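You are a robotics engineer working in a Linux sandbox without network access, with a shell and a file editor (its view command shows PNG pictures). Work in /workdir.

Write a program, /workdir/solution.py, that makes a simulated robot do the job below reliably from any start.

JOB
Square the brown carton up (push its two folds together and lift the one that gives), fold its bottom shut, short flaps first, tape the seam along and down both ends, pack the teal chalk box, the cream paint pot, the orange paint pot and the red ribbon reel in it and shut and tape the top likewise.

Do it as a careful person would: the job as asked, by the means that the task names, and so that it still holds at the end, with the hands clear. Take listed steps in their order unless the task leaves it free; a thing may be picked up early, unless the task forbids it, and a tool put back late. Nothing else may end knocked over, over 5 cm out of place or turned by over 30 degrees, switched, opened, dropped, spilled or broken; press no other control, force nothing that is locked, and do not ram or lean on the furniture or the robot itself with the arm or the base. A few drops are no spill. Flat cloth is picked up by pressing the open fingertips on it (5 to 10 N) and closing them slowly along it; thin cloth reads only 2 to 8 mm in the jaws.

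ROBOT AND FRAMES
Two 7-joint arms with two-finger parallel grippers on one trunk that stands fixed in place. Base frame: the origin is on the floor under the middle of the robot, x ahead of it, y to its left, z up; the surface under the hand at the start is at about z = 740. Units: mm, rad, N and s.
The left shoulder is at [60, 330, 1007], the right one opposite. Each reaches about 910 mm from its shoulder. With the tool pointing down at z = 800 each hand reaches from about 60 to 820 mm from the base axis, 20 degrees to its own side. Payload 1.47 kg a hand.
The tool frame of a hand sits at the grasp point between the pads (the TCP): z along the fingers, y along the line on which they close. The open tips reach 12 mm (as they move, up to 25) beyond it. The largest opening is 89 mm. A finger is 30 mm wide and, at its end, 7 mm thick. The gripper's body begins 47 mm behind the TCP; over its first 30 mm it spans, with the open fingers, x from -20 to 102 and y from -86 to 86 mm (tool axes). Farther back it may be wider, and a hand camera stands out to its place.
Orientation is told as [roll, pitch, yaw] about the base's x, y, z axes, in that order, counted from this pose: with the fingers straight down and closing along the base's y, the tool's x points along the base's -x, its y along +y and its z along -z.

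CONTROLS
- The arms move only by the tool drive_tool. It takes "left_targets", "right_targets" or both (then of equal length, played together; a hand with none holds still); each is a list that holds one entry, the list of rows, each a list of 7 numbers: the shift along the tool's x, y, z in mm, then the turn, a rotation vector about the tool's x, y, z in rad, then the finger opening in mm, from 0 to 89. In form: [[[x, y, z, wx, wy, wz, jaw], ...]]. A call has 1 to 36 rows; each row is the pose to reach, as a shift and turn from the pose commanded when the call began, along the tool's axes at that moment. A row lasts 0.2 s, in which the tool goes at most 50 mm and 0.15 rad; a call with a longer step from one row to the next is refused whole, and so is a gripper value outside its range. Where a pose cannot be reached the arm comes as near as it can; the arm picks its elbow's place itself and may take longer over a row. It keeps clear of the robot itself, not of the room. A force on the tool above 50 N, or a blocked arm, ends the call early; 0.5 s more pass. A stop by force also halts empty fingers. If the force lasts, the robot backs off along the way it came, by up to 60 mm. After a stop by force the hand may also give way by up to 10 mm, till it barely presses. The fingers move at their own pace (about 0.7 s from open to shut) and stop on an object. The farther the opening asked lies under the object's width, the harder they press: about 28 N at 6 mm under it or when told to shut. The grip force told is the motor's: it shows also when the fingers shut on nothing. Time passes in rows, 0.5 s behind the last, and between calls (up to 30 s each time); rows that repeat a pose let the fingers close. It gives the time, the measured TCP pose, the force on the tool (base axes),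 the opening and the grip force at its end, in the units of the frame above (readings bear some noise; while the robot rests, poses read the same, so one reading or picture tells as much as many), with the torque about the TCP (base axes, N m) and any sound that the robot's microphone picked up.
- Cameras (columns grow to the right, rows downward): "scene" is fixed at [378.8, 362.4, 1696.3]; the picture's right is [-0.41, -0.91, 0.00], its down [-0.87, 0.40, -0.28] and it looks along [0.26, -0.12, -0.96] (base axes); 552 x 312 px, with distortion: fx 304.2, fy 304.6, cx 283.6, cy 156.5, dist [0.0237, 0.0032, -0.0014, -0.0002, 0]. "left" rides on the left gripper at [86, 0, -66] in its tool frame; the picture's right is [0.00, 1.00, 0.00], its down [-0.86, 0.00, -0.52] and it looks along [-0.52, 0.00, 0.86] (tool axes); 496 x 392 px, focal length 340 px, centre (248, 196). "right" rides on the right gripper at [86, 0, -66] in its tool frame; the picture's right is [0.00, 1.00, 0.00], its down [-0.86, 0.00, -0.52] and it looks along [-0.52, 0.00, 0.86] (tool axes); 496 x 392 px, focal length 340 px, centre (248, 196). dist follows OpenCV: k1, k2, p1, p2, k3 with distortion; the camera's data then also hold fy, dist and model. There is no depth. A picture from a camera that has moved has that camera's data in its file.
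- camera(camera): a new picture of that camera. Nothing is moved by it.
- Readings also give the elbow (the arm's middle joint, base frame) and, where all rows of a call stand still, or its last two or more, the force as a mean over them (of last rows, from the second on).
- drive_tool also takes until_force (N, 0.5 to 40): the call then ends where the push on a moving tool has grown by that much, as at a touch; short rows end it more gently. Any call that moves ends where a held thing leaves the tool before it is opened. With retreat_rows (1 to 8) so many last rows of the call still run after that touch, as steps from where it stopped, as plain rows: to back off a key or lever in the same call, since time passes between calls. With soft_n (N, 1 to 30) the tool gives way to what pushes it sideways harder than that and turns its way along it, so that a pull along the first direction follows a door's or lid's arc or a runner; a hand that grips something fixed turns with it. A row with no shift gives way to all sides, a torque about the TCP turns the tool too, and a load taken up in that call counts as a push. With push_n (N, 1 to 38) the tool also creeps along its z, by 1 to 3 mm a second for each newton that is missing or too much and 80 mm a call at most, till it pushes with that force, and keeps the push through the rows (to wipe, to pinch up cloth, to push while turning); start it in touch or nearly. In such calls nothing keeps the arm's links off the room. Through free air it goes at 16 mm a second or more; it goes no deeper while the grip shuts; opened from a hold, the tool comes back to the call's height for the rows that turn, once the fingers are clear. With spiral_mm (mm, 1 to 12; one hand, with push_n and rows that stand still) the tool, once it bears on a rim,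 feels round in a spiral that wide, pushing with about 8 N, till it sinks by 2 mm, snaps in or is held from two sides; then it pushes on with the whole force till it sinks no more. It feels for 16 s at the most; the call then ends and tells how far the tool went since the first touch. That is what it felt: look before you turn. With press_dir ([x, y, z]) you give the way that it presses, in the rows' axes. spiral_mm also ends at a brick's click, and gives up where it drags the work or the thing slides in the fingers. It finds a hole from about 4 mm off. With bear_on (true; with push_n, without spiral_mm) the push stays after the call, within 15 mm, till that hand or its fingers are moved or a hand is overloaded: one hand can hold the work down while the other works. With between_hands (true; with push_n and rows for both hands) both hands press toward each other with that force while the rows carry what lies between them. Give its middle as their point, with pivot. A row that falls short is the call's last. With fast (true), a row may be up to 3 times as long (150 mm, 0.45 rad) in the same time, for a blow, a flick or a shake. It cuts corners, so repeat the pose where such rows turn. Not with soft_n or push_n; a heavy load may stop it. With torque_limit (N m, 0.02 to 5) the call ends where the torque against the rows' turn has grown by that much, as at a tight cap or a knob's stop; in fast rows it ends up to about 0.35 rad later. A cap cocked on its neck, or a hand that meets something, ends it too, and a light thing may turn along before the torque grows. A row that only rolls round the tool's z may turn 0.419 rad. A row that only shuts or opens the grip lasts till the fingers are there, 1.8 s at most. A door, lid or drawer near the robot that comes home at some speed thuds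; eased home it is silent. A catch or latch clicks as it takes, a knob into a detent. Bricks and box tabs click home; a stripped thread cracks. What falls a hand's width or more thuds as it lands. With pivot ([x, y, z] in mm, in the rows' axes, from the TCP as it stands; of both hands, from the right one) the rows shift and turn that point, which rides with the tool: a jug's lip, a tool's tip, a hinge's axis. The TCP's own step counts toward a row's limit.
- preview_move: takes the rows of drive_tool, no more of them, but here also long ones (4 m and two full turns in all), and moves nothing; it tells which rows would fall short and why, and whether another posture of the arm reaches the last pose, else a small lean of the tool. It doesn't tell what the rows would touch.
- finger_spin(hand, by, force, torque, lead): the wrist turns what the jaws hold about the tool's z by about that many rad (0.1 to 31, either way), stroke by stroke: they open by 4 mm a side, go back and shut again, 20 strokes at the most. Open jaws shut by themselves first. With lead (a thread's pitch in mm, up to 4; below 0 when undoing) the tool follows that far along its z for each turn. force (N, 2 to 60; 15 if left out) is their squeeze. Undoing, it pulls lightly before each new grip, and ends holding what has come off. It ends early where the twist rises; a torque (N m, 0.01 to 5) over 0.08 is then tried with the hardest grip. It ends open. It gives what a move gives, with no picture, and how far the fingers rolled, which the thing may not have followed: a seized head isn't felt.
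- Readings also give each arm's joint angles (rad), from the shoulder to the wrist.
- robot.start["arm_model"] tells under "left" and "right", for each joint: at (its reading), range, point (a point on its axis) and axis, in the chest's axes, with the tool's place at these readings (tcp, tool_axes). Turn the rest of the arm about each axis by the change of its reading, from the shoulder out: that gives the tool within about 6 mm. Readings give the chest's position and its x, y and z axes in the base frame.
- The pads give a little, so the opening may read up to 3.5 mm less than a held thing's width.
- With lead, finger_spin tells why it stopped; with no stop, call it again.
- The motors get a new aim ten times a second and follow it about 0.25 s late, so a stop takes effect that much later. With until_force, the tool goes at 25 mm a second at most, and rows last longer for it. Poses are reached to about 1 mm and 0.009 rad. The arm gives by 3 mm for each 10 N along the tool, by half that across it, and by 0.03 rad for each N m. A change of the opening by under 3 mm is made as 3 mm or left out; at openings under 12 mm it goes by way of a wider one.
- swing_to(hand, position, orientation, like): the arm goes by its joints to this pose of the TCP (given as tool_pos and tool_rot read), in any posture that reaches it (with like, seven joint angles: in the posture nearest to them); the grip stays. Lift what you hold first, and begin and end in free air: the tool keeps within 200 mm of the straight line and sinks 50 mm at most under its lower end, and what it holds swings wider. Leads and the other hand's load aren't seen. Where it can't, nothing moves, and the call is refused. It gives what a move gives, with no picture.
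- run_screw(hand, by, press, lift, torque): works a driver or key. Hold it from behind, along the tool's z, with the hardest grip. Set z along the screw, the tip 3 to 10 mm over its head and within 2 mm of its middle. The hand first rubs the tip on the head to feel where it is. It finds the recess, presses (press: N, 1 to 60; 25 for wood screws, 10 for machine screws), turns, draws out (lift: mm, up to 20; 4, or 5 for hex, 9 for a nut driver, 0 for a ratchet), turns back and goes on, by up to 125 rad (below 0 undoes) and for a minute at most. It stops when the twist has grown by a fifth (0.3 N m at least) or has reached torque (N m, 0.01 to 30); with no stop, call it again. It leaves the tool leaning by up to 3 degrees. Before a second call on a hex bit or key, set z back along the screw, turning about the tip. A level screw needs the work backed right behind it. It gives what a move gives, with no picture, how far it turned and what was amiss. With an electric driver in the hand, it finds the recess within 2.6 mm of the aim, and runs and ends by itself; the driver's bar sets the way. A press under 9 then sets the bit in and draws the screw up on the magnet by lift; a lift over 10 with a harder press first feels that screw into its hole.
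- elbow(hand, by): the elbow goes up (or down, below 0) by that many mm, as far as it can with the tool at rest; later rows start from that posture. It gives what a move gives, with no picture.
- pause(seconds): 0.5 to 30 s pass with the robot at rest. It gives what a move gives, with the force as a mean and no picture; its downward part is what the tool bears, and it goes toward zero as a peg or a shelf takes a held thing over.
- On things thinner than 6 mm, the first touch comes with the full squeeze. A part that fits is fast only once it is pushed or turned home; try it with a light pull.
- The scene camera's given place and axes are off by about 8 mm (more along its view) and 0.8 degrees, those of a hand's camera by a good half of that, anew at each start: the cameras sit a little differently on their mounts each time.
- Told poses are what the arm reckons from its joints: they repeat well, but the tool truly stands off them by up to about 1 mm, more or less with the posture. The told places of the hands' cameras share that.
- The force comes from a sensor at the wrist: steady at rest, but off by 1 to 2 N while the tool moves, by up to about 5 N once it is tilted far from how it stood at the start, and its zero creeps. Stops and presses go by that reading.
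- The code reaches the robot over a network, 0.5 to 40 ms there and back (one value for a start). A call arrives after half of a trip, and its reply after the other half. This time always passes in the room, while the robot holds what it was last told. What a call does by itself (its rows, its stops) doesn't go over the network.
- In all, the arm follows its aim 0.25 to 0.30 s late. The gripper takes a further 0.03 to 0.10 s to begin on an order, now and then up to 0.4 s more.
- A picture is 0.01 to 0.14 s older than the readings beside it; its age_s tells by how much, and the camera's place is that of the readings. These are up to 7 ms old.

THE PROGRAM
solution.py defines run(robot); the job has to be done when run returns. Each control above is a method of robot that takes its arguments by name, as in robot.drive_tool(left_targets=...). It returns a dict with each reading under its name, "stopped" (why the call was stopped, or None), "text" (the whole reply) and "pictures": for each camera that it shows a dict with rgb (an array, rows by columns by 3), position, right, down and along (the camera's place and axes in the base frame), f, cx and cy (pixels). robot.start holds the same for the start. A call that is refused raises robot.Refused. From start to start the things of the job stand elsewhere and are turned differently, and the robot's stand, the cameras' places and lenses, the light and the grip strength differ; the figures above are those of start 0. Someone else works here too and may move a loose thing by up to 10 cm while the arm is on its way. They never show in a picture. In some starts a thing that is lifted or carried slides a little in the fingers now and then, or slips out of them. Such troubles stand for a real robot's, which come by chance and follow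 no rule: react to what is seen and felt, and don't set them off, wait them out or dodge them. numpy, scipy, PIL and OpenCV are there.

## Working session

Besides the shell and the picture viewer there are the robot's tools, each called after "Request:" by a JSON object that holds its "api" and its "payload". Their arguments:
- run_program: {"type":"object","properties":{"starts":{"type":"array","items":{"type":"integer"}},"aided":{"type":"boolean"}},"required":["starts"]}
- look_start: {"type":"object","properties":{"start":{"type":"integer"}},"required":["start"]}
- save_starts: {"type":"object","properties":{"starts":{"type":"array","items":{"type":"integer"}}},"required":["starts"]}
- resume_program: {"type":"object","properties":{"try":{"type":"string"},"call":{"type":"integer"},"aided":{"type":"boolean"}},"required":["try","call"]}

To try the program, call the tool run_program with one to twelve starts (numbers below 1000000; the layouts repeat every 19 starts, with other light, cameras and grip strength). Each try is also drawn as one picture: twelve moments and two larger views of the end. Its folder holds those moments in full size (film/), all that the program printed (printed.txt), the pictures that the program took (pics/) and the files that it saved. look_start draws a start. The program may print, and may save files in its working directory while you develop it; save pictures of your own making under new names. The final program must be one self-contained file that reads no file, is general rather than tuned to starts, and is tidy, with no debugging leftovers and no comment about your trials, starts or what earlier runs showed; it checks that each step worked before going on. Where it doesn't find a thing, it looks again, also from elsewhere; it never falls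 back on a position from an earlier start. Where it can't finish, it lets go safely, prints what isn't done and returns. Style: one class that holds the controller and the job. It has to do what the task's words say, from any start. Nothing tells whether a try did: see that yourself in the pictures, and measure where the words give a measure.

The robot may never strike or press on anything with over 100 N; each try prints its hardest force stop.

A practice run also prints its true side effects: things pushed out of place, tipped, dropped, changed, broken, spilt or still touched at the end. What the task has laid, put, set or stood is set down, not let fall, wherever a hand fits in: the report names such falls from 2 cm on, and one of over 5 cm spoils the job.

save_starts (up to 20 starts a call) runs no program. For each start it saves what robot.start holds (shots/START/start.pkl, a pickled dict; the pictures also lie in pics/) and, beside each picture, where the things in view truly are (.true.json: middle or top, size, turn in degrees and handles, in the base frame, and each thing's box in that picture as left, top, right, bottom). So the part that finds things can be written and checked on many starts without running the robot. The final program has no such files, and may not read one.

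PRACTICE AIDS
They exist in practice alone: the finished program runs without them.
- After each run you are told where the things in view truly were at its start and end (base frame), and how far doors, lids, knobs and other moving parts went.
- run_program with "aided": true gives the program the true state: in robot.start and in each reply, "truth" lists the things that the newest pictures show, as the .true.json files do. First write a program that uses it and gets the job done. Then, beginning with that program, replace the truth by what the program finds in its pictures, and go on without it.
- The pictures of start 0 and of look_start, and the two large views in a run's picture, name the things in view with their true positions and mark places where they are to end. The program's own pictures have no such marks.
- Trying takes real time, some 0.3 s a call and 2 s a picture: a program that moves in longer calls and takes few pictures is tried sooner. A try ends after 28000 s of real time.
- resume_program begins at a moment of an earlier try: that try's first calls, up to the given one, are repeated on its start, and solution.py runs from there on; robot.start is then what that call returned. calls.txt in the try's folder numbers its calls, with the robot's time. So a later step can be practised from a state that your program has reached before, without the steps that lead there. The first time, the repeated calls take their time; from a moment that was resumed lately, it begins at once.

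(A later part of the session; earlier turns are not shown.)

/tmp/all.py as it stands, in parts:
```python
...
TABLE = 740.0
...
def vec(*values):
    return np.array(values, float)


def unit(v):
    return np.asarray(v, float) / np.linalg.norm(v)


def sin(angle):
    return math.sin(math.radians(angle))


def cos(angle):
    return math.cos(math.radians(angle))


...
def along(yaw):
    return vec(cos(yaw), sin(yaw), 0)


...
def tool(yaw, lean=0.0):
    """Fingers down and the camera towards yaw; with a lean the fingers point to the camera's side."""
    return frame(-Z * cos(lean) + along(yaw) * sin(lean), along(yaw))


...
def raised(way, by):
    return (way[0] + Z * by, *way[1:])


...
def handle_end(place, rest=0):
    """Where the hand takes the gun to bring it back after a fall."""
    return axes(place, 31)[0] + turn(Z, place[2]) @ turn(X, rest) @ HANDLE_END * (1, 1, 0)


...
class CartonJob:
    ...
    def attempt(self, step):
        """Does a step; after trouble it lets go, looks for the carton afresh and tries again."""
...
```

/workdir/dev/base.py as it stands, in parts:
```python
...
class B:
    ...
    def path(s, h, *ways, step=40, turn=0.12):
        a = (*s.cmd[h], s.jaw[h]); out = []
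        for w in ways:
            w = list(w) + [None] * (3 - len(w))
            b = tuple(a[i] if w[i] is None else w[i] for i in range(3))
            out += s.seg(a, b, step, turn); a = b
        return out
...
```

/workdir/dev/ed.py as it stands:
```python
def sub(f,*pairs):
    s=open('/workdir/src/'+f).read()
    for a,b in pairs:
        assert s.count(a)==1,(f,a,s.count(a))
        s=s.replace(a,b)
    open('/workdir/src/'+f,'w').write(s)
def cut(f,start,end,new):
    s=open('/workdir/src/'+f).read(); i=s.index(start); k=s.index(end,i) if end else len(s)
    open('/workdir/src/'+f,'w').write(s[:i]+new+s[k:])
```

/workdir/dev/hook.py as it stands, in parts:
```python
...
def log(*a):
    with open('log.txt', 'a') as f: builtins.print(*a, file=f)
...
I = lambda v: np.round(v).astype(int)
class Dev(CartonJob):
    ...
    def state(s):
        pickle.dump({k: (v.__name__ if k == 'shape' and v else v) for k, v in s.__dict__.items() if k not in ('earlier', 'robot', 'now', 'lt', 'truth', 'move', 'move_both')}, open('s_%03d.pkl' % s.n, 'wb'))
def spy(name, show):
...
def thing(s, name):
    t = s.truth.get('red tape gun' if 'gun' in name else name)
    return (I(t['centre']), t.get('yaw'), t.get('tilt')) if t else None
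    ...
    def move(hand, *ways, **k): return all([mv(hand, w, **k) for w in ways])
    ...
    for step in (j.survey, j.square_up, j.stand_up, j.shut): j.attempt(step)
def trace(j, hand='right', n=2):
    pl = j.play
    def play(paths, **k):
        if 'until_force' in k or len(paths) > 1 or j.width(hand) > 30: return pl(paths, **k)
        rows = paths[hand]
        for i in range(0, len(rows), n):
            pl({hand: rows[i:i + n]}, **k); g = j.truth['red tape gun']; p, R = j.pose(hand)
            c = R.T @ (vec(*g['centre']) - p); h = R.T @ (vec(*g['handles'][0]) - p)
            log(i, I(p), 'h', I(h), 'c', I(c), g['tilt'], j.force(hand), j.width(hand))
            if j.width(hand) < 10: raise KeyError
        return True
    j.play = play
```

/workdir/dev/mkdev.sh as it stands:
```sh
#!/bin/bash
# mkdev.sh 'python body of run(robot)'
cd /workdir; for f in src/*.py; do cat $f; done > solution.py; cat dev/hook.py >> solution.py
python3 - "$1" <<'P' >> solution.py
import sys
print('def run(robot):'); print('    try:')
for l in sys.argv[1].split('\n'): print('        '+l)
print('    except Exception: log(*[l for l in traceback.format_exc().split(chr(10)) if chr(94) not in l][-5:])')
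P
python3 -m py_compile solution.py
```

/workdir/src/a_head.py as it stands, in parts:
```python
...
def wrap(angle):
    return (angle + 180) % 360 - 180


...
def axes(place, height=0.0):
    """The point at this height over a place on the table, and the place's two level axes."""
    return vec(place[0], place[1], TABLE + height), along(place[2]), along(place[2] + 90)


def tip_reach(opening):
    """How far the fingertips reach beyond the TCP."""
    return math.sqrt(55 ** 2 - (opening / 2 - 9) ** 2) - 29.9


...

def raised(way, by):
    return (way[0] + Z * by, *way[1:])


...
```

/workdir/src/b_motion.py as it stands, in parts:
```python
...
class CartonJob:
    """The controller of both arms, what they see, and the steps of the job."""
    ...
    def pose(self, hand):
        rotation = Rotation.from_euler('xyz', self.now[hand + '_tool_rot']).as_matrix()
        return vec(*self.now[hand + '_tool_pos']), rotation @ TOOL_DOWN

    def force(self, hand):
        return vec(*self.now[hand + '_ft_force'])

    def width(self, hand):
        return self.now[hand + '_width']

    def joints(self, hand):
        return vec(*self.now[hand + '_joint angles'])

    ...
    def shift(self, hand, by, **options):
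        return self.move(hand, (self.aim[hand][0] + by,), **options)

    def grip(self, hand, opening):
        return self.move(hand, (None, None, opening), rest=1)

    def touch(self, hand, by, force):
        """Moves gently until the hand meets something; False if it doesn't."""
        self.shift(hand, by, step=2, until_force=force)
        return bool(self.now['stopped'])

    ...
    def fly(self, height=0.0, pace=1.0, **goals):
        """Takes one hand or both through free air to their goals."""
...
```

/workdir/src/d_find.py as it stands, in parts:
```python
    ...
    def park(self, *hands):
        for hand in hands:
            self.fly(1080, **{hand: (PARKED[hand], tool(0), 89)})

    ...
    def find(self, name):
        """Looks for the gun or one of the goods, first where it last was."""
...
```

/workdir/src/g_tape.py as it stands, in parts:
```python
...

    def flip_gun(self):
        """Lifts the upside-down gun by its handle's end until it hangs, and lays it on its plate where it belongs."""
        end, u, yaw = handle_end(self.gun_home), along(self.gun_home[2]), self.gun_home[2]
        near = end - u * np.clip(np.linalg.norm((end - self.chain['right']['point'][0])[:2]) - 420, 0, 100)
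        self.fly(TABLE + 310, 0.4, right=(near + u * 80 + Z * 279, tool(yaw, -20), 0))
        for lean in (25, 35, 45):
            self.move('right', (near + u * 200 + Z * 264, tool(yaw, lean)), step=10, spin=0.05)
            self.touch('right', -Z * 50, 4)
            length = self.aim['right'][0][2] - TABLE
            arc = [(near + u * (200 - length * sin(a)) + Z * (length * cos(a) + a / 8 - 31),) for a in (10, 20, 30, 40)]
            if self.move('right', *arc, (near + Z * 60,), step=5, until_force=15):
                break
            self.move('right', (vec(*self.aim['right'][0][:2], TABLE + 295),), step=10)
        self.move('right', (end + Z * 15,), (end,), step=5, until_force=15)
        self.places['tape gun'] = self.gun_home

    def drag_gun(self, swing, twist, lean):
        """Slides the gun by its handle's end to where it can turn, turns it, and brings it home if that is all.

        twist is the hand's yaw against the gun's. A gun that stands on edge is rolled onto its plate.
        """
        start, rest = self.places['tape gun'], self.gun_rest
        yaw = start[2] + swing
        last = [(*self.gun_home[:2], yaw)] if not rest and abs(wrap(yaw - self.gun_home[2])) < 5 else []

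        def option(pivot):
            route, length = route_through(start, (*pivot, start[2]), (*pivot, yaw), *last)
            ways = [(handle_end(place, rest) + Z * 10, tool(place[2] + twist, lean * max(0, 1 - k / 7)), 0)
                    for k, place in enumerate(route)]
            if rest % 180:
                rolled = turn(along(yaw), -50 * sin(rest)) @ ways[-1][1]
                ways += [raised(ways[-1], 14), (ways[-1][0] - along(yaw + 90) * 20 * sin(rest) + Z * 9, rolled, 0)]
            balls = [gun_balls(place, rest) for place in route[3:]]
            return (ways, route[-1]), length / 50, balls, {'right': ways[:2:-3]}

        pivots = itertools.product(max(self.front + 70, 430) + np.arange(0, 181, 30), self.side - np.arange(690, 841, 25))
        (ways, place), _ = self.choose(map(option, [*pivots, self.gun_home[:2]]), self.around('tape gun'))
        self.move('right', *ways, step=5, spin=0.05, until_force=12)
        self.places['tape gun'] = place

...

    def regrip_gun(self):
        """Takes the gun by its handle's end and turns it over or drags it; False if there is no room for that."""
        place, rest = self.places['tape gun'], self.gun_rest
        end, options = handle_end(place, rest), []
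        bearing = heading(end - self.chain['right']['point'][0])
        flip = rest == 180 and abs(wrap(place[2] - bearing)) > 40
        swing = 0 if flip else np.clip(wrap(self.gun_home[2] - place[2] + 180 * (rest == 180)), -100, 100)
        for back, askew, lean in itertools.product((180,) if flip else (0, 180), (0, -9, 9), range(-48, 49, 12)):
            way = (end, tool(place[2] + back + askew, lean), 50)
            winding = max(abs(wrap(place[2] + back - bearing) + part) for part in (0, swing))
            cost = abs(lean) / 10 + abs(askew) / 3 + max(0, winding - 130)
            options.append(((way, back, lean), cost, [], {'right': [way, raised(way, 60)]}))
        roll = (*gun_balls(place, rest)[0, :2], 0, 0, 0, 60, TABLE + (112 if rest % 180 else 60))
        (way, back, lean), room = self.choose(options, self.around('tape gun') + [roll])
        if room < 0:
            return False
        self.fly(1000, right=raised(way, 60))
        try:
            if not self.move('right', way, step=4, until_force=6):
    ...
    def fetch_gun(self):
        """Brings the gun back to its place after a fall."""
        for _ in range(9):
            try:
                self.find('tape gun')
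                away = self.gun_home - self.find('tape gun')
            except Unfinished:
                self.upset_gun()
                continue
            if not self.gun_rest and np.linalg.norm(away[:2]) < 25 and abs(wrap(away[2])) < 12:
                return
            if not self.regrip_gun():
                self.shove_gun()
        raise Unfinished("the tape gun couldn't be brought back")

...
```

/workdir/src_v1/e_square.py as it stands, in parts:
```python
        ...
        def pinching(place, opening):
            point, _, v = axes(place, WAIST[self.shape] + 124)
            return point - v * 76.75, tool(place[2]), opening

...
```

```bash
cd /workdir && cat >> dev/hook.py <<'P'
def gunrel(j):
    g = j.truth['red tape gun']; p, R = j.pose('right')
    c = R.T @ (vec(*g['centre']) - p); h = R.T @ (vec(*g['handles'][0]) - p)
    d = unit((c - h)[[0, 2]]); e = vec(d[1], -d[0]); r = -h[[0, 2]]
    k = [vec(x, 25) + r for x in (-14, 14)]
    return 'z%d al %.0f ac %.0f rho %.0f tips %s tilt %s F%s w%.1f' % (p[2] - TABLE, r @ d - 93.8, r @ e, math.degrees(math.atan2(d[0], d[1])), [(round(a @ d - 93.8), round(a @ e)) for a in k], g['tilt'], I(j.force('right')), j.width('right'))
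def pivot_test(j):
    for dz, lean, jaw in ((0, 0, 0), (9, 0, 0), (16, 0, 0), (3, -36, 0), (10, -36, 0)):
        place = j.find('tape gun'); g = j.truth['red tape gun']; log('TEST', dz, lean, place, j.gun_rest, g['centre'], g['handles'])
        end, u = handle_end(place, 180) + Z * dz, along(place[2]); way = (end, tool(place[2] + 180, lean), 50)
        j.fly(1000, right=raised(way, 60)); j.move('right', way, step=4, until_force=6); j.grip('right', jaw); log(gunrel(j))
        for a in (15, 30, 45, 60, 75, 45, 15, 0):
            j.move('right', (end + u * 268 * (1 - cos(a)) + Z * (268 * sin(a) - 31 * (1 - cos(a))),), step=8); log(a, gunrel(j))
        j.grip('right', 56); j.shift('right', Z * 80)
P
dev/mkdev.sh "j=resumed(robot,'074_start20',174); pivot_test(j)"; grep -n "^174\|^ *174" runs/074_start20/calls.txt | head -2; grep "#17[0-9]" runs/074_start20/log.txt | cut -c1-200
```

```text
174:174 403.9 s camera
#170 slide 180 (array([ 555, -227,  769]), -50.0, 180) C[431  21 864] y-10 
#172 find tape gun [ 555.4 -228.2  309.7] tap[ 0 -1  0] 180 (array([ 555, -227,  769]), -50.0, 180)
#174 find tape gun [ 555.3 -227.9  309.7] tap[ 0 -1  0] 180 (array([ 555, -227,  769]), -50.0, 180)
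  #179 STOP flip_gun<fetch_gun stopped in row 19 (right hand): the held thing left the tool; the commanded pose is now th
#179 flip_gun RAISED Slipped('the tape gun slipped out of the hand') 0.10 0.05 C[431  21 864] y-10 t90 bB=41 fB=45 fT=1 lB=86 lW=90 rB=86
```

Request:
{"api": "resume_program", "payload": {"try": "074_start20", "call": 174, "aided": true}}

```text
start 20: the program ran to its end; ended at 612 s after 75 calls; force stops 0; side effects: none; picture: runs/079_start20/film.png
truly, at the start (base frame, mm): brown carton middle [499.0, 70.0, 742.0], turned -94.0 degrees; teal chalk box middle [579.0, 355.0, 752.0], turned 55.0 degrees; brown carton inside top [457.0, 73.0, 819.0], turned -94.0 degrees; cream paint pot middle [490.0, 285.0, 767.0], turned 79.0 degrees; orange paint pot middle [388.0, 333.0, 767.0], turned 154.0 degrees; red ribbon reel middle [592.0, 251.0, 755.0], turned 109.0 degrees; brown carton back wall middle [487.0, -80.0, 751.0], turned to 178.0 degrees (shut 90.0, open 0.0); brown carton back top flap middle [573.0, -86.0, 751.0], turned to 0.0 degrees (shut 90.0, open 0.0); brown carton front top flap middle [585.0, 63.0, 742.0], turned to -0.0 degrees (shut 90.0, open 0.0); brown carton left wall middle [502.0, 105.0, 748.0], turned to 2.0 degrees (shut 90.0, open 0.0); brown carton left top flap middle [584.0, 98.0, 748.0], turned to 0.0 degrees (shut 90.0, open 0.0); brown carton right wall middle [484.0, -115.0, 744.0], turned to 2.0 degrees (shut 90.0, open 0.0); brown carton back bottom flap middle [401.0, -73.0, 751.0], turned to 0.0 degrees (shut 90.0, open 0.0); brown carton right top flap middle [567.0, -121.0, 744.0], turned to -0.0 degrees (shut 90.0, open 0.0); brown carton front bottom flap middle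 [413.0, 76.0, 742.0], turned to -0.0 degrees (shut 90.0, open 0.0); brown carton left bottom flap middle [420.0, 111.0, 748.0], turned to 0.0 degrees (shut 90.0, open 0.0)
truly, at the end (base frame, mm): brown carton middle [431.0, 21.0, 864.0], turned -10.0 degrees; cream paint pot middle [490.0, 285.0, 767.0], turned 79.0 degrees; orange paint pot middle [388.0, 333.0, 767.0], turned 154.0 degrees; red tape gun middle [561.0, -226.0, 767.0], turned -48.0 degrees; brown carton front top flap middle [431.0, 22.0, 778.0], turned to 1.3 degrees (shut 90.0, open 0.0); brown carton front bottom flap middle [436.0, 47.0, 939.0], turned to 44.8 degrees (shut 90.0, open 0.0); brown carton back bottom flap middle [453.0, 148.0, 941.0], turned to 41.1 degrees (shut 90.0, open 0.0); brown carton right top flap middle [554.0, 77.0, 782.0], turned to -0.0 degrees (shut 90.0, open 0.0); brown carton left bottom flap middle [371.0, 109.0, 911.0], turned to 86.3 degrees (shut 90.0, open 0.0); brown carton back wall middle [457.0, 172.0, 864.0], turned to 90.0 degrees (shut 90.0, open 0.0); brown carton left wall middle [334.0, 116.0, 864.0], turned to 90.0 degrees (shut 90.0, open 0.0); brown carton left top flap middle [334.0, 116.0, 782.0], turned to 0.0 degrees (shut 90.0, open 0.0); brown carton back top flap middle [457.0, 172.0, 778.0], turned to 0.1 degrees (shut 90.0, open 0.0); carton leaflet middle [787.0, 6.0, 873.0], turned -84.0 degrees; orange pumpkin pick middle [500.0, -508.0, 782.0], turned -121.0 degrees; yellow taper candle middle [572.0, -508.0, 807.0], turned -90.0 degrees
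truly, parts that move: brown carton back wall turns from 90 (shut) to 0 (open) degrees: 178 at the start, 90 to 178 on the way, 90 at the end; brown carton back top flap turns from 90 (shut) to 0 (open) degrees: 0 at the start, 0 to 0.1 on the way, 0.1 at the end; brown carton front top flap turns from 90 (shut) to 0 (open) degrees: -0 at the start, -0 to 1.3 on the way, 1.3 at the end; brown carton left wall turns from 90 (shut) to 0 (open) degrees: 2 at the start, 2 to 90 on the way, 90 at the end; brown carton left top flap turns from 90 (shut) to 0 (open) degrees: 0 at the start, 0 to 0 on the way, 0 at the end; brown carton right wall turns from 90 (shut) to 0 (open) degrees: 2 at the start, 2 to 90 on the way, 90 at the end; brown carton back bottom flap turns from 90 (shut) to 0 (open) degrees: 0 at the start, 0 to 41.1 on the way, 41.1 at the end; brown carton right top flap turns from 90 (shut) to 0 (open) degrees: -0 at the start, -0 to -0 on the way, -0 at the end
```

```bash
cd /workdir && cat $(ls -d runs/* | tail -1)/log.txt | grep -v "^#" | cut -c1-170
```

```text
TEST 0 0 [ 555.3 -228.1  309.8] 180 [555.0, -227.0, 769.0] [[509.0, -144.0, 769.0]]
z30 al -120 ac -2 rho -90 tips [(-106, 23), (-134, 23)] tilt 180 F[0 0 0] w22.0
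15 z99 al -124 ac -0 rho -73 tips [(-103, 20), (-130, 28)] tilt 164 F[-1  0 -3] w22.0
30 z160 al -128 ac 5 rho -58 tips [(-103, 19), (-127, 34)] tilt 149 F[-1  0 -2] w22.0
45 z210 al -130 ac 12 rho -44 tips [(-102, 19), (-121, 39)] tilt 133 F[-1  0 -2] w22.0
60 z247 al -131 ac 18 rho -29 tips [(-103, 18), (-116, 42)] tilt 119 F[-1  0 -2] w22.0
75 z266 al -130 ac 24 rho -18 tips [(-101, 18), (-110, 45)] tilt 108 F[-1  0 -3] w22.0
45 z211 al -130 ac 12 rho -43 tips [(-102, 19), (-121, 40)] tilt 133 F[ 0  0 -2] w22.0
15 z98 al -124 ac -0 rho -74 tips [(-104, 20), (-131, 28)] tilt 164 F[-1  0  0] w22.0
0 z31 al -120 ac -2 rho -89 tips [(-106, 22), (-134, 23)] tilt 180 F[ 1 -1  2] w22.0
TEST 9 0 [ 555.  -227.   310.4] 180 [555.0, -226.0, 767.0] [[508.0, -144.0, 761.0]]
z39 al -119 ac -20 rho -93 tips [(-106, 6), (-134, 4)] tilt 176 F[0 0 0] w22.0
15 z108 al -126 ac -19 rho -75 tips [(-106, 2), (-133, 9)] tilt 166 F[ 0  0 -3] w22.0
30 z169 al -131 ac -18 rho -62 tips [(-107, -3), (-131, 11)] tilt 152 F[ 0  0 -3] w22.0
45 z220 al -135 ac -16 rho -50 tips [(-109, -5), (-130, 13)] tilt 140 F[ 0  0 -4] w22.0
60 z256 al -135 ac -15 rho -49 tips [(-108, -6), (-129, 13)] tilt 139 F[ 0  0 -4] w22.0
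75 z276 al -136 ac -15 rho -46 tips [(-109, -7), (-129, 13)] tilt 136 F[ 0  1 -4] w22.0
45 z221 al -136 ac -14 rho -46 tips [(-108, -6), (-128, 13)] tilt 137 F[0 0 0] w22.0
15 z108 al -127 ac -20 rho -75 tips [(-107, 1), (-134, 8)] tilt 166 F[-1  0  1] w22.0
0 z41 al -120 ac -20 rho -92 tips [(-107, 6), (-135, 5)] tilt 177 F[0 1 3] w22.0
TEST 16 0 [ 556.6 -227.6  -49.4] 180 [556.0, -227.0, 767.0] [[509.0, -145.0, 761.0]]
z46 al -118 ac -27 rho -93 tips [(-106, -1), (-134, -3)] tilt 176 F[0 0 1] w22.0
15 z115 al -125 ac -27 rho -76 tips [(-106, -6), (-133, 1)] tilt 166 F[ 0  0 -3] w22.0
30 z176 al -131 ac -25 rho -61 tips [(-107, -10), (-131, 4)] tilt 151 F[ 0  0 -4] w22.0
45 z227 al -133 ac -23 rho -53 tips [(-107, -11), (-130, 5)] tilt 144 F[ 0  0 -4] w22.0
60 z262 al -134 ac -23 rho -53 tips [(-107, -12), (-130, 5)] tilt 143 F[ 0  0 -4] w22.0
75 z283 al -134 ac -23 rho -51 tips [(-108, -12), (-129, 6)] tilt 141 F[-1  1 -4] w22.0
45 z226 al -134 ac -24 rho -51 tips [(-107, -13), (-129, 4)] tilt 141 F[ 0  0 -4] w22.0
15 z115 al -126 ac -26 rho -75 tips [(-106, -6), (-133, 2)] tilt 166 F[-1  0  0] w22.0
0 z47 al -119 ac -27 rho -93 tips [(-107, -1), (-135, -3)] tilt 177 F[-1  2  3] w22.0
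TEST 3 -36 [ 557.2 -227.1  311. ] 180 [557.0, -227.0, 767.0] [[509.0, -145.0, 761.0]]
z33 al -119 ac -15 rho -58 tips [(-93, -1), (-117, 14)] tilt 176 F[0 0 0] w22.0
15 z102 al -124 ac -10 rho -39 tips [(-96, -5), (-114, 17)] tilt 166 F[ 0  0 -4] w22.0
30 z163 al -128 ac -6 rho -24 tips [(-99, -8), (-111, 17)] tilt 150 F[ 0  0 -4] w22.0
45 z214 al -130 ac -3 rho -15 tips [(-102, -9), (-109, 18)] tilt 141 F[ 0  0 -4] w22.0
60 z250 al -130 ac -2 rho -13 tips [(-102, -10), (-109, 18)] tilt 139 F[ 0  0 -4] w22.0
75 z269 al -130 ac -2 rho -11 tips [(-103, -10), (-108, 17)] tilt 138 F[ 0  0 -4] w22.0
45 z213 al -131 ac -1 rho -11 tips [(-103, -10), (-109, 17)] tilt 137 F[ 0  0 -4] w22.0
15 z102 al -126 ac -9 rho -38 tips [(-98, -5), (-115, 17)] tilt 165 F[0 0 0] w22.0
0 z35 al -121 ac -13 rho -56 tips [(-95, -1), (-119, 15)] tilt 177 F[1 0 3] w22.0
TEST 10 -36 [ 559.4 -227.4  311.6] 180 [559.0, -227.0, 767.0] [[511.0, -145.0, 761.0]]
z40 al -119 ac -20 rho -57 tips [(-93, -7), (-117, 8)] tilt 176 F[0 0 1] w22.0
15 z108 al -124 ac -17 rho -40 tips [(-96, -12), (-113, 10)] tilt 166 F[ 0  0 -4] w22.0
30 z170 al -127 ac -12 rho -24 tips [(-99, -15), (-110, 11)] tilt 150 F[ 0 -1 -4] w22.0
45 z221 al -128 ac -11 rho -22 tips [(-100, -14), (-110, 12)] tilt 149 F[ 0  0 -4] w22.0
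60 z257 al -128 ac -12 rho -22 tips [(-100, -15), (-110, 11)] tilt 148 F[ 0  0 -4] w22.0
75 z276 al -130 ac -5 rho -5 tips [(-104, -17), (-106, 11)] tilt 131 F[ 0  0 -4] w22.0
45 z223 al -130 ac -5 rho -5 tips [(-104, -17), (-106, 11)] tilt 133 F[-1 -1  1] w22.0
15 z109 al -125 ac -16 rho -39 tips [(-96, -11), (-114, 11)] tilt 165 F[0 0 1] w22.0
0 z42 al -120 ac -19 rho -56 tips [(-94, -6), (-118, 9)] tilt 177 F[1 0 3] w22.0
```

```bash
cd /workdir && cat > /tmp/e.py <<'P'
import sys; sys.path.insert(0,'dev')
from ed import *
cut('g_tape.py','    def flip_gun(self):','    def drag_gun(', '''    def gun_goal(self):
        """Where the fallen gun is to be dragged: home or, if it lies upside down, reversed and within easy reach."""
        if self.gun_rest != 180:
            return self.gun_home
        beyond = np.linalg.norm((handle_end(self.gun_home) - self.chain['right']['point'][0])[:2]) - 420
        return self.gun_home - along(self.gun_home[2]) * np.clip(beyond, 0, 100) + Z * 180

    def flip_gun(self):
        """Lifts the upside-down gun by its handle's end, swings it through under the hand and lays it on its plate."""
        yaw, (top, u, _) = self.gun_home[2], axes(self.gun_goal(), 300)
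        for lean in (20, 35):
            self.fly(TABLE + 325, 0.4, right=pinching(top, tool(yaw, -48)))
            self.move('right', pinching(top, tool(yaw, lean)), step=10, spin=0.05)
            self.touch('right', -Z * 80, 3)
            arc = [(self.aim['right'][0] + u * 270 * sin(a) + Z * 270 * (cos(a) - 1),) for a in (12, 24, 36, 48)]
            if self.move('right', *arc, step=5, until_force=12):
                break
        end = pinching(handle_end(self.gun_home), tool(yaw, lean))
        self.move('right', (vec(*self.aim['right'][0][:2], TABLE + 160),), raised(end, 15), end, step=5, until_force=12)
        self.places['tape gun'] = self.gun_home

''')
sub('g_tape.py',
("""        last = [(*self.gun_home[:2], yaw)] if not rest and abs(wrap(yaw - self.gun_home[2])) < 5 else []
""","""        last = [(*goal[:2], yaw)] if not rest % 180 and abs(wrap(yaw - goal[2])) < 5 else []
"""),
("start, rest = self.places['tape gun'], self.gun_rest\n","start, rest, goal = self.places['tape gun'], self.gun_rest, self.gun_goal()\n"),
("[*pivots, self.gun_home[:2]]","[*pivots, goal[:2]]"),
("turns it, and brings it home if that is all.","turns it, and brings it to its goal if that is all."),
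("    def regrip_gun(self):","    def regrip_gun(self, flip):"),
("""        flip = rest == 180 and abs(wrap(place[2] - bearing)) > 40
        swing = 0 if flip else np.clip(wrap(self.gun_home[2] - place[2] + 180 * (rest == 180)), -100, 100)
""","""        swing = np.clip(wrap(self.gun_goal()[2] - place[2]), -100, 100)
"""),
("""            way = (end, tool(place[2] + back + askew, lean), 50)
""","""            rotation = tool(place[2] + back + askew, lean)
            way = pinching(end - Z * 8, rotation, 50) if flip else (end, rotation, 50)
"""),
("""                away = self.gun_home - self.find('tape gun')
""","""                away = self.find('tape gun') - self.gun_goal()
"""),
("""            if not self.gun_rest and np.linalg.norm(away[:2]) < 25 and abs(wrap(away[2])) < 12:
                return
            if not self.regrip_gun():
""","""            there = np.linalg.norm(away[:2]) < 25 and abs(wrap(away[2])) < 12
            if there and not self.gun_rest:
                return
            if not self.regrip_gun(there and self.gun_rest == 180):
"""),
("        for _ in range(9):\n            try:\n                self.find('tape gun')","        for _ in range(12):\n            try:\n                self.find('tape gun')"))
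sub('a_head.py',("def raised(way, by):",'''def pinching(point, rotation, opening=0):
    """The way point from which the fingertips close on a point."""
    return point - rotation[:, 2] * tip_reach(20), rotation, opening


def raised(way, by):'''))
P
python3 /tmp/e.py; python3 - <<'P'
s=open('/workdir/dev/hook.py').read()
s+='''
def trace2(j):
    mv, fl = j.move, j.fly
    def show(tag):
        if 'right' in j.held and 'flip' in ''.join(f.name for f in traceback.extract_stack()): log(' ', tag, gunrel(j), I(j.joints('right') * 10))
    def move(hand, *ways, **k):
        for w in ways:
            r = mv(hand, w, **k); show('m')
            if not r: return r
        return True
    def fly(*a, **k):
        r = fl(*a, **k); show('f'); return r
    j.move, j.fly = move, fly
'''
open('/workdir/dev/hook.py','w').write(s)
P
dev/mkdev.sh "j=resumed(robot,'074_start20',174); trace2(j); j.fetch_gun()"; sed -n '/def gun_goal/,/def drag_gun/p' src/g_tape.py | grep -n "axes\|arc"
```

```text
10:        yaw, (top, u, _) = self.gun_home[2], axes(self.gun_goal(), 300)
15:            arc = [(self.aim['right'][0] + u * 270 * sin(a) + Z * 270 * (cos(a) - 1),) for a in (12, 24, 36, 48)]
16:            if self.move('right', *arc, step=5, until_force=12):
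```

Request:
{"api": "resume_program", "payload": {"try": "074_start20", "call": 174, "aided": true}}

```text
start 20: the program ran to its end; ended at 406 s after 2 calls; force stops 0; side effects: none; picture: runs/080_start20/film.png
truly, at the start (base frame, mm): brown carton middle [499.0, 70.0, 742.0], turned -94.0 degrees; teal chalk box middle [579.0, 355.0, 752.0], turned 55.0 degrees; brown carton inside top [457.0, 73.0, 819.0], turned -94.0 degrees; cream paint pot middle [490.0, 285.0, 767.0], turned 79.0 degrees; orange paint pot middle [388.0, 333.0, 767.0], turned 154.0 degrees; red ribbon reel middle [592.0, 251.0, 755.0], turned 109.0 degrees; brown carton back wall middle [487.0, -80.0, 751.0], turned to 178.0 degrees (shut 90.0, open 0.0); brown carton back top flap middle [573.0, -86.0, 751.0], turned to 0.0 degrees (shut 90.0, open 0.0); brown carton front top flap middle [585.0, 63.0, 742.0], turned to -0.0 degrees (shut 90.0, open 0.0); brown carton left wall middle [502.0, 105.0, 748.0], turned to 2.0 degrees (shut 90.0, open 0.0); brown carton left top flap middle [584.0, 98.0, 748.0], turned to 0.0 degrees (shut 90.0, open 0.0); brown carton right wall middle [484.0, -115.0, 744.0], turned to 2.0 degrees (shut 90.0, open 0.0); brown carton back bottom flap middle [401.0, -73.0, 751.0], turned to 0.0 degrees (shut 90.0, open 0.0); brown carton right top flap middle [567.0, -121.0, 744.0], turned to -0.0 degrees (shut 90.0, open 0.0); brown carton front bottom flap middle [413.0, 76.0, 742.0], turned to -0.0 degrees (shut 90.0, open 0.0); brown carton left bottom flap middle [420.0, 111.0, 748.0], turned to 0.0 degrees (shut 90.0, open 0.0)
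truly, at the end (base frame, mm): brown carton middle [431.0, 21.0, 864.0], turned -10.0 degrees; cream paint pot middle [490.0, 285.0, 767.0], turned 79.0 degrees; orange paint pot middle [388.0, 333.0, 767.0], turned 154.0 degrees; brown carton back bottom flap middle [453.0, 148.0, 941.0], turned to 41.1 degrees (shut 90.0, open 0.0); brown carton left bottom flap middle [371.0, 109.0, 911.0], turned to 86.3 degrees (shut 90.0, open 0.0); brown carton back wall middle [457.0, 172.0, 864.0], turned to 90.0 degrees (shut 90.0, open 0.0); brown carton front bottom flap middle [436.0, 47.0, 939.0], turned to 44.8 degrees (shut 90.0, open 0.0); red tape gun middle [555.0, -227.0, 769.0], turned -50.0 degrees; brown carton left wall middle [334.0, 116.0, 864.0], turned to 90.0 degrees (shut 90.0, open 0.0); brown carton right wall middle [554.0, 77.0, 864.0], turned to 90.0 degrees (shut 90.0, open 0.0); brown carton back top flap middle [457.0, 172.0, 778.0], turned to 0.1 degrees (shut 90.0, open 0.0); brown carton left top flap middle [334.0, 116.0, 782.0], turned to 0.0 degrees (shut 90.0, open 0.0); brown carton front top flap middle [431.0, 22.0, 778.0], turned to 1.3 degrees (shut 90.0, open 0.0); orange pumpkin pick middle [500.0, -508.0, 782.0], turned -121.0 degrees; red rose pick middle [425.0, -507.0, 777.0], turned -27.0 degrees; brown carton right top flap middle [554.0, 77.0, 782.0], turned to -0.0 degrees (shut 90.0, open 0.0)
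truly, parts that move: brown carton back wall turns from 90 (shut) to 0 (open) degrees: 178 at the start, 90 to 178 on the way, 90 at the end; brown carton back top flap turns from 90 (shut) to 0 (open) degrees: 0 at the start, 0 to 0.1 on the way, 0.1 at the end; brown carton front top flap turns from 90 (shut) to 0 (open) degrees: -0 at the start, -0 to 1.3 on the way, 1.3 at the end; brown carton left wall turns from 90 (shut) to 0 (open) degrees: 2 at the start, 2 to 90 on the way, 90 at the end; brown carton left top flap turns from 90 (shut) to 0 (open) degrees: 0 at the start, 0 to 0 on the way, 0 at the end; brown carton right wall turns from 90 (shut) to 0 (open) degrees: 2 at the start, 2 to 90 on the way, 90 at the end; brown carton back bottom flap turns from 90 (shut) to 0 (open) degrees: 0 at the start, 0 to 41.1 on the way, 41.1 at the end; brown carton right top flap turns from 90 (shut) to 0 (open) degrees: -0 at the start, -0 to -0 on the way, -0 at the end
```

```bash
cd /workdir && cat $(ls -d runs/* | tail -1)/log.txt | cut -c1-170
```

```text
#176 find tape gun [ 555.3 -228.1  309.8] tap[ 0 -1  0] 180 (array([ 555, -227,  769]), -50.0, 180)
#176 fetch_gun RAISED AttributeError("Can't get local object 'trace2.<locals>.fly'") 0.10 0.05 C[431  21 864] y-10 t90 bB=41 fB=45 fT=1 lB=86 lW=90
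    log('#%d' % s.n, name, *show(s, r, *a)); s.state(); return r   File "solution.py", line 1998, in state     pickle.dump({k: (v.__name__ if k == 'shape' and v else v) f
```

```bash
cd /workdir && sed -i "s/'truth', 'move', 'move_both')/'truth', 'move', 'move_both', 'fly', 'play')/" dev/hook.py && dev/mkdev.sh "j=resumed(robot,'074_start20',174); trace2(j); j.fetch_gun()"
```

```text
(no output)
```

Request:
{"api": "resume_program", "payload": {"try": "074_start20", "call": 174, "aided": true}}

```text
start 20: the program ran to its end; ended at 511 s after 70 calls; force stops 0; side effects: none; picture: runs/081_start20/film.png
truly, at the start (base frame, mm): brown carton middle [499.0, 70.0, 742.0], turned -94.0 degrees; teal chalk box middle [579.0, 355.0, 752.0], turned 55.0 degrees; brown carton inside top [457.0, 73.0, 819.0], turned -94.0 degrees; cream paint pot middle [490.0, 285.0, 767.0], turned 79.0 degrees; orange paint pot middle [388.0, 333.0, 767.0], turned 154.0 degrees; red ribbon reel middle [592.0, 251.0, 755.0], turned 109.0 degrees; brown carton back wall middle [487.0, -80.0, 751.0], turned to 178.0 degrees (shut 90.0, open 0.0); brown carton back top flap middle [573.0, -86.0, 751.0], turned to 0.0 degrees (shut 90.0, open 0.0); brown carton front top flap middle [585.0, 63.0, 742.0], turned to -0.0 degrees (shut 90.0, open 0.0); brown carton left wall middle [502.0, 105.0, 748.0], turned to 2.0 degrees (shut 90.0, open 0.0); brown carton left top flap middle [584.0, 98.0, 748.0], turned to 0.0 degrees (shut 90.0, open 0.0); brown carton right wall middle [484.0, -115.0, 744.0], turned to 2.0 degrees (shut 90.0, open 0.0); brown carton back bottom flap middle [401.0, -73.0, 751.0], turned to 0.0 degrees (shut 90.0, open 0.0);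 brown carton right top flap middle [567.0, -121.0, 744.0], turned to -0.0 degrees (shut 90.0, open 0.0); brown carton front bottom flap middle [413.0, 76.0, 742.0], turned to -0.0 degrees (shut 90.0, open 0.0); brown carton left bottom flap middle [420.0, 111.0, 748.0], turned to 0.0 degrees (shut 90.0, open 0.0)
truly, at the end (base frame, mm): brown carton middle [431.0, 21.0, 864.0], turned -10.0 degrees; cream paint pot middle [490.0, 285.0, 767.0], turned 79.0 degrees; orange paint pot middle [388.0, 333.0, 767.0], turned 154.0 degrees; brown carton back bottom flap middle [453.0, 148.0, 941.0], turned to 41.1 degrees (shut 90.0, open 0.0); brown carton left bottom flap middle [371.0, 109.0, 911.0], turned to 86.3 degrees (shut 90.0, open 0.0); brown carton back wall middle [457.0, 172.0, 864.0], turned to 90.0 degrees (shut 90.0, open 0.0); brown carton front bottom flap middle [436.0, 47.0, 939.0], turned to 44.8 degrees (shut 90.0, open 0.0); brown carton left wall middle [334.0, 116.0, 864.0], turned to 90.0 degrees (shut 90.0, open 0.0); brown carton back top flap middle [457.0, 172.0, 778.0], turned to 0.1 degrees (shut 90.0, open 0.0); brown carton left top flap middle [334.0, 116.0, 782.0], turned to 0.0 degrees (shut 90.0, open 0.0); red tape gun middle [457.0, -160.0, 769.0], turned -158.0 degrees; brown carton right top flap middle [554.0, 77.0, 782.0], turned to -0.0 degrees (shut 90.0, open 0.0); brown carton front top flap middle [431.0, 22.0, 778.0], turned to 1.3 degrees (shut 90.0, open 0.0); orange pumpkin pick middle [500.0, -508.0, 782.0], turned -121.0 degrees; red rose pick middle [425.0, -507.0, 777.0], turned -27.0 degrees; green hydrangea pick middle [500.0, -580.0, 783.0], turned 67.0 degrees
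truly, parts that move: brown carton back wall turns from 90 (shut) to 0 (open) degrees: 178 at the start, 90 to 178 on the way, 90 at the end; brown carton back top flap turns from 90 (shut) to 0 (open) degrees: 0 at the start, 0 to 0.1 on the way, 0.1 at the end; brown carton front top flap turns from 90 (shut) to 0 (open) degrees: -0 at the start, -0 to 1.3 on the way, 1.3 at the end; brown carton left wall turns from 90 (shut) to 0 (open) degrees: 2 at the start, 2 to 90 on the way, 90 at the end; brown carton left top flap turns from 90 (shut) to 0 (open) degrees: 0 at the start, 0 to 0 on the way, 0 at the end; brown carton right wall turns from 90 (shut) to 0 (open) degrees: 2 at the start, 2 to 90 on the way, 90 at the end; brown carton back bottom flap turns from 90 (shut) to 0 (open) degrees: 0 at the start, 0 to 41.1 on the way, 41.1 at the end; brown carton right top flap turns from 90 (shut) to 0 (open) degrees: -0 at the start, -0 to -0 on the way, -0 at the end
```

```bash
cd /workdir && cat $(ls -d runs/* | tail -1)/log.txt | cut -c1-170
```

```text
#176 find tape gun [ 555.3 -228.2  309.8] tap[ 0 -1  0] 180 (array([ 555, -227,  769]), -50.0, 180)
#178 find tape gun [ 555.4 -228.2  -50.2] tap[ 0 -1  0] 180 (array([ 555, -227,  769]), -50.0, 180)
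#197 drag_gun 180 (array([ 491, -241,  773]), -150.0, 177) C[431  21 864] y-10 
#201 find tape gun [ 496.8 -243.9  210.5] tap[-1 -2  1] 180 (array([ 498, -242,  767]), -150.0, 176)
#203 find tape gun [ 496.8 -243.8  210.6] tap[-1 -2  1] 180 (array([ 498, -242,  767]), -150.0, 176)
#232 drag_gun 180 (array([ 455, -302,  769]), -166.0, 180) C[431  21 864] y-10 
#236 find tape gun [ 455.2 -304.7  194.1] tap[-2 -2  0] 180 (array([ 457, -303,  767]), -166.0, 176)
#238 find tape gun [ 455.2 -304.5  194.1] tap[-2 -1  0] 180 (array([ 457, -303,  767]), -166.0, 176)
  #242 STOP flip_gun<regrip_gun stopped in row 29 (right hand): the held thing left the tool; the commanded pose is now th
#242 flip_gun RAISED Slipped('the tape gun slipped out of the hand') 0.14 0.05 C[431  21 864] y-10 t90 bB=41 fB=45 lB=86 lW=90
  #244 SHORT regrip_gun<fetch_gun right row 8 (row 8: the arm is stretched; short by 8.0 mm and 0.0 rad)
    self.check_hold()   File "solution.py", line 479, in check_hold     raise Slipped(f'the {name} slipped out of the hand') <run_path>.Slipped: the tape gun slipped out 
```

```bash
cd /workdir && grep -c "left the tool" runs/0*_start20/log.txt | tail -12; python3 - <<'P'
s=open('/workdir/dev/hook.py').read()
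a=s.index("def trace(j"); b=s.index("def gunrel")
s=s[:a]+'''def trace(j, hand='right', n=4):
    pl = j.play
    def play(paths, **k):
        if len(paths) > 1 or j.width(hand) > 30 or 'flip' not in ''.join(f.name for f in traceback.extract_stack()): return pl(paths, **k)
        rows = paths[hand]; m = n * 3 if k else n
        for i in range(0, len(rows), m):
            r = pl({hand: rows[i:i + m]}, **k); log(i, I(j.pose(hand)[0][:2]), gunrel(j), I(j.joints('right')[4:6] * 10))
            if not r: return r
        return True
    j.play = play
'''+s[b:]
open('/workdir/dev/hook.py','w').write(s)
P
dev/mkdev.sh "j=resumed(robot,'081_start20',238); trace(j); j.regrip_gun(True); j.find('tape gun')"
```

```text
runs/072_start20/log.txt:0
runs/073_start20/log.txt:0
runs/074_start20/log.txt:2
runs/078_start20/log.txt:1
runs/079_start20/log.txt:0
runs/080_start20/log.txt:0
runs/081_start20/log.txt:1
```

Request:
{"api": "resume_program", "payload": {"try": "081_start20", "call": 238, "aided": true}}

```text
start 20: the program ran to its end; ended at 518 s after 13 calls; force stops 0; side effects: none; picture: runs/082_start20/film.png
truly, at the start (base frame, mm): brown carton middle [499.0, 70.0, 742.0], turned -94.0 degrees; teal chalk box middle [579.0, 355.0, 752.0], turned 55.0 degrees; brown carton inside top [457.0, 73.0, 819.0], turned -94.0 degrees; cream paint pot middle [490.0, 285.0, 767.0], turned 79.0 degrees; orange paint pot middle [388.0, 333.0, 767.0], turned 154.0 degrees; red ribbon reel middle [592.0, 251.0, 755.0], turned 109.0 degrees; brown carton back wall middle [487.0, -80.0, 751.0], turned to 178.0 degrees (shut 90.0, open 0.0); brown carton back top flap middle [573.0, -86.0, 751.0], turned to 0.0 degrees (shut 90.0, open 0.0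); brown carton front top flap middle [585.0, 63.0, 742.0], turned to -0.0 degrees (shut 90.0, open 0.0); brown carton left wall middle [502.0, 105.0, 748.0], turned to 2.0 degrees (shut 90.0, open 0.0); brown carton left top flap middle [584.0, 98.0, 748.0], turned to 0.0 degrees (shut 90.0, open 0.0); brown carton right wall middle [484.0, -115.0, 744.0], turned to 2.0 degrees (shut 90.0, open 0.0); brown carton back bottom flap middle [401.0, -73.0, 751.0], turned to 0.0 degrees (shut 90.0, open 0.0); brown carton right top flap middle [567.0, -121.0, 744.0], turned to -0.0 degrees (shut 90.0, open 0.0); brown carton front bottom flap middle [413.0, 76.0, 742.0], turned to -0.0 degrees (shut 90.0, open 0.0); brown carton left bottom flap middle [420.0, 111.0, 748.0], turned to 0.0 degrees (shut 90.0, open 0.0)
truly, at the end (base frame, mm): brown carton middle [431.0, 21.0, 864.0], turned -10.0 degrees; cream paint pot middle [490.0, 285.0, 767.0], turned 79.0 degrees; orange paint pot middle [388.0, 333.0, 767.0], turned 154.0 degrees; brown carton back bottom flap middle [453.0, 148.0, 941.0], turned to 41.1 degrees (shut 90.0, open 0.0); brown carton left bottom flap middle [371.0, 109.0, 911.0], turned to 86.3 degrees (shut 90.0, open 0.0); brown carton back wall middle [457.0, 172.0, 864.0], turned to 90.0 degrees (shut 90.0, open 0.0); brown carton front bottom flap middle [436.0, 47.0, 939.0], turned to 44.8 degrees (shut 90.0, open 0.0); brown carton left wall middle [334.0, 116.0, 864.0], turned to 90.0 degrees (shut 90.0, open 0.0); brown carton back top flap middle [457.0, 172.0, 778.0], turned to 0.1 degrees (shut 90.0, open 0.0); red tape gun middle [598.0, -302.0, 768.0], turned -107.0 degrees; brown carton left top flap middle [334.0, 116.0, 782.0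], turned to 0.0 degrees (shut 90.0, open 0.0); red rose pick middle [425.0, -507.0, 777.0], turned -27.0 degrees; brown carton right top flap middle [554.0, 77.0, 782.0], turned to -0.0 degrees (shut 90.0, open 0.0); brown carton front top flap middle [431.0, 22.0, 778.0], turned to 1.3 degrees (shut 90.0, open 0.0); orange pumpkin pick middle [428.0, -580.0, 782.0], turned 20.0 degrees
truly, parts that move: brown carton back wall turns from 90 (shut) to 0 (open) degrees: 178 at the start, 90 to 178 on the way, 90 at the end; brown carton back top flap turns from 90 (shut) to 0 (open) degrees: 0 at the start, 0 to 0.1 on the way, 0.1 at the end; brown carton front top flap turns from 90 (shut) to 0 (open) degrees: -0 at the start, -0 to 1.3 on the way, 1.3 at the end; brown carton left wall turns from 90 (shut) to 0 (open) degrees: 2 at the start, 2 to 90 on the way, 90 at the end; brown carton left top flap turns from 90 (shut) to 0 (open) degrees: 0 at the start, 0 to 0 on the way, 0 at the end; brown carton right wall turns from 90 (shut) to 0 (open) degrees: 2 at the start, 2 to 90 on the way, 90 at the end; brown carton back bottom flap turns from 90 (shut) to 0 (open) degrees: 0 at the start, 0 to 41.1 on the way, 41.1 at the end; brown carton right top flap turns from 90 (shut) to 0 (open) degrees: -0 at the start, -0 to -0 on the way, -0 at the end
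```

```bash
cd /workdir && cat $(ls -d runs/* | tail -1)/log.txt | cut -c1-170
```

```text
0 [ 576 -291] z95 al -124 ac -29 rho -82 tips [(-107, -7), (-134, -3)] tilt 171 F[ 0  0 -3] w22.0 [2 8]
4 [ 576 -291] z158 al -129 ac -28 rho -67 tips [(-107, -10), (-132, 1)] tilt 156 F[-1  0 -4] w22.0 [ 1 10]
8 [ 575 -291] z221 al -134 ac -26 rho -53 tips [(-108, -14), (-130, 3)] tilt 143 F[ 0  0 -4] w22.0 [ 1 11]
12 [ 575 -290] z285 al -135 ac -25 rho -52 tips [(-108, -14), (-130, 3)] tilt 142 F[ 0  0 -4] w22.0 [ 1 13]
16 [ 566 -291] z325 al -135 ac -26 rho -51 tips [(-108, -15), (-130, 3)] tilt 145 F[ 0  0 -4] w22.0 [ 1 15]
20 [ 544 -292] z324 al -143 ac -15 rho -18 tips [(-115, -21), (-124, 6)] tilt 122 F[ 0 -1 -4] w22.0 [ 0 17]
24 [ 522 -293] z325 al -144 ac -14 rho -15 tips [(-116, -21), (-123, 6)] tilt 131 F[ 0  0 -4] w22.0 [ 0 20]
  #249 STOP flip_gun<regrip_gun stopped in row 4 (right hand): the held thing left the tool; the commanded pose is now the
#249 flip_gun RAISED Slipped('the tape gun slipped out of the hand') 0.14 0.05 C[431  21 864] y-10 t90 bB=41 fB=45 lB=86 lW=90
  #251 SHORT regrip_gun<run right row 6 (row 6: the arm is stretched; short by 6.0 mm and 0.0 rad)
    self.check_hold()   File "solution.py", line 479, in check_hold     raise Slipped(f'the {name} slipped out of the hand') <run_path>.Slipped: the tape gun slipped out 
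```

```bash
cd /workdir && cat > /tmp/e.py <<'P'
import sys; sys.path.insert(0,'dev')
from ed import *
sub('g_tape.py',
("way = pinching(end - Z * 8, rotation, 50) if flip else (end, rotation, 50)","way = pinching(end + along(place[2]) * 15 - Z * 10, rotation, 50) if flip else (end, rotation, 50)"),
("cost = abs(lean) / 10 + abs(askew) / 3","cost = abs(lean + 36 * flip) / 10 + abs(askew) / 3"),
("axes(self.gun_goal(), 300)","axes(self.gun_goal(), 285)"),
("self.fly(TABLE + 325, 0.4","self.fly(TABLE + 310, 0.4"),
("u * 270 * sin(a) + Z * 270 * (cos(a) - 1)","u * 255 * sin(a) + Z * 255 * (cos(a) - 1)"),
("end = pinching(handle_end(self.gun_home), tool(yaw, lean))","end = pinching(handle_end(self.gun_home) - u * 15, tool(yaw, lean))"),
("TABLE + 160),), raised(end, 15)","TABLE + 150),), raised(end, 15)"))
P
python3 /tmp/e.py; cat >> dev/hook.py <<'P'
def flips(j, count):
    j.park('left'); j.gun_home = j.find('tape gun')
    for _ in range(count):
        def reverse():
            def goal():
                j.gun_rest, r = 180, j.gun_rest; g = CartonJob.gun_goal(j); j.gun_rest = r; return g
            Dev.gun_goal = lambda s: goal()
            try:
                for _ in range(5):
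                    away = j.find('tape gun') - goal()
                    if j.gun_rest: return
                    there = np.linalg.norm(away[:2]) < 25 and abs(wrap(away[2])) < 12
                    j.regrip_gun(there)
            finally: del Dev.gun_goal
        j.attempt(reverse); log('REVERSED')
        j.attempt(j.fetch_gun)
P
dev/mkdev.sh "j=Dev(robot); prefix(j); trace2(j); flips(j,2)"; sed -n '/def gun_goal/,/def drag_gun/p' src/g_tape.py
```

```text
    def gun_goal(self):
        """Where the fallen gun is to be dragged: home or, if it lies upside down, reversed and within easy reach."""
        if self.gun_rest != 180:
            return self.gun_home
        beyond = np.linalg.norm((handle_end(self.gun_home) - self.chain['right']['point'][0])[:2]) - 420
        return self.gun_home - along(self.gun_home[2]) * np.clip(beyond, 0, 100) + Z * 180

    def flip_gun(self):
        """Lifts the upside-down gun by its handle's end, swings it through under the hand and lays it on its plate."""
        yaw, (top, u, _) = self.gun_home[2], axes(self.gun_goal(), 285)
        for lean in (20, 35):
            self.fly(TABLE + 310, 0.4, right=pinching(top, tool(yaw, -48)))
            self.move('right', pinching(top, tool(yaw, lean)), step=10, spin=0.05)
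            self.touch('right', -Z * 80, 3)
            arc = [(self.aim['right'][0] + u * 255 * sin(a) + Z * 255 * (cos(a) - 1),) for a in (12, 24, 36, 48)]
            if self.move('right', *arc, step=5, until_force=12):
                break
        end = pinching(handle_end(self.gun_home) - u * 15, tool(yaw, lean))
        self.move('right', (vec(*self.aim['right'][0][:2], TABLE + 150),), raised(end, 15), end, step=5, until_force=12)
        self.places['tape gun'] = self.gun_home

    def drag_gun(self, swing, twist, lean):
```

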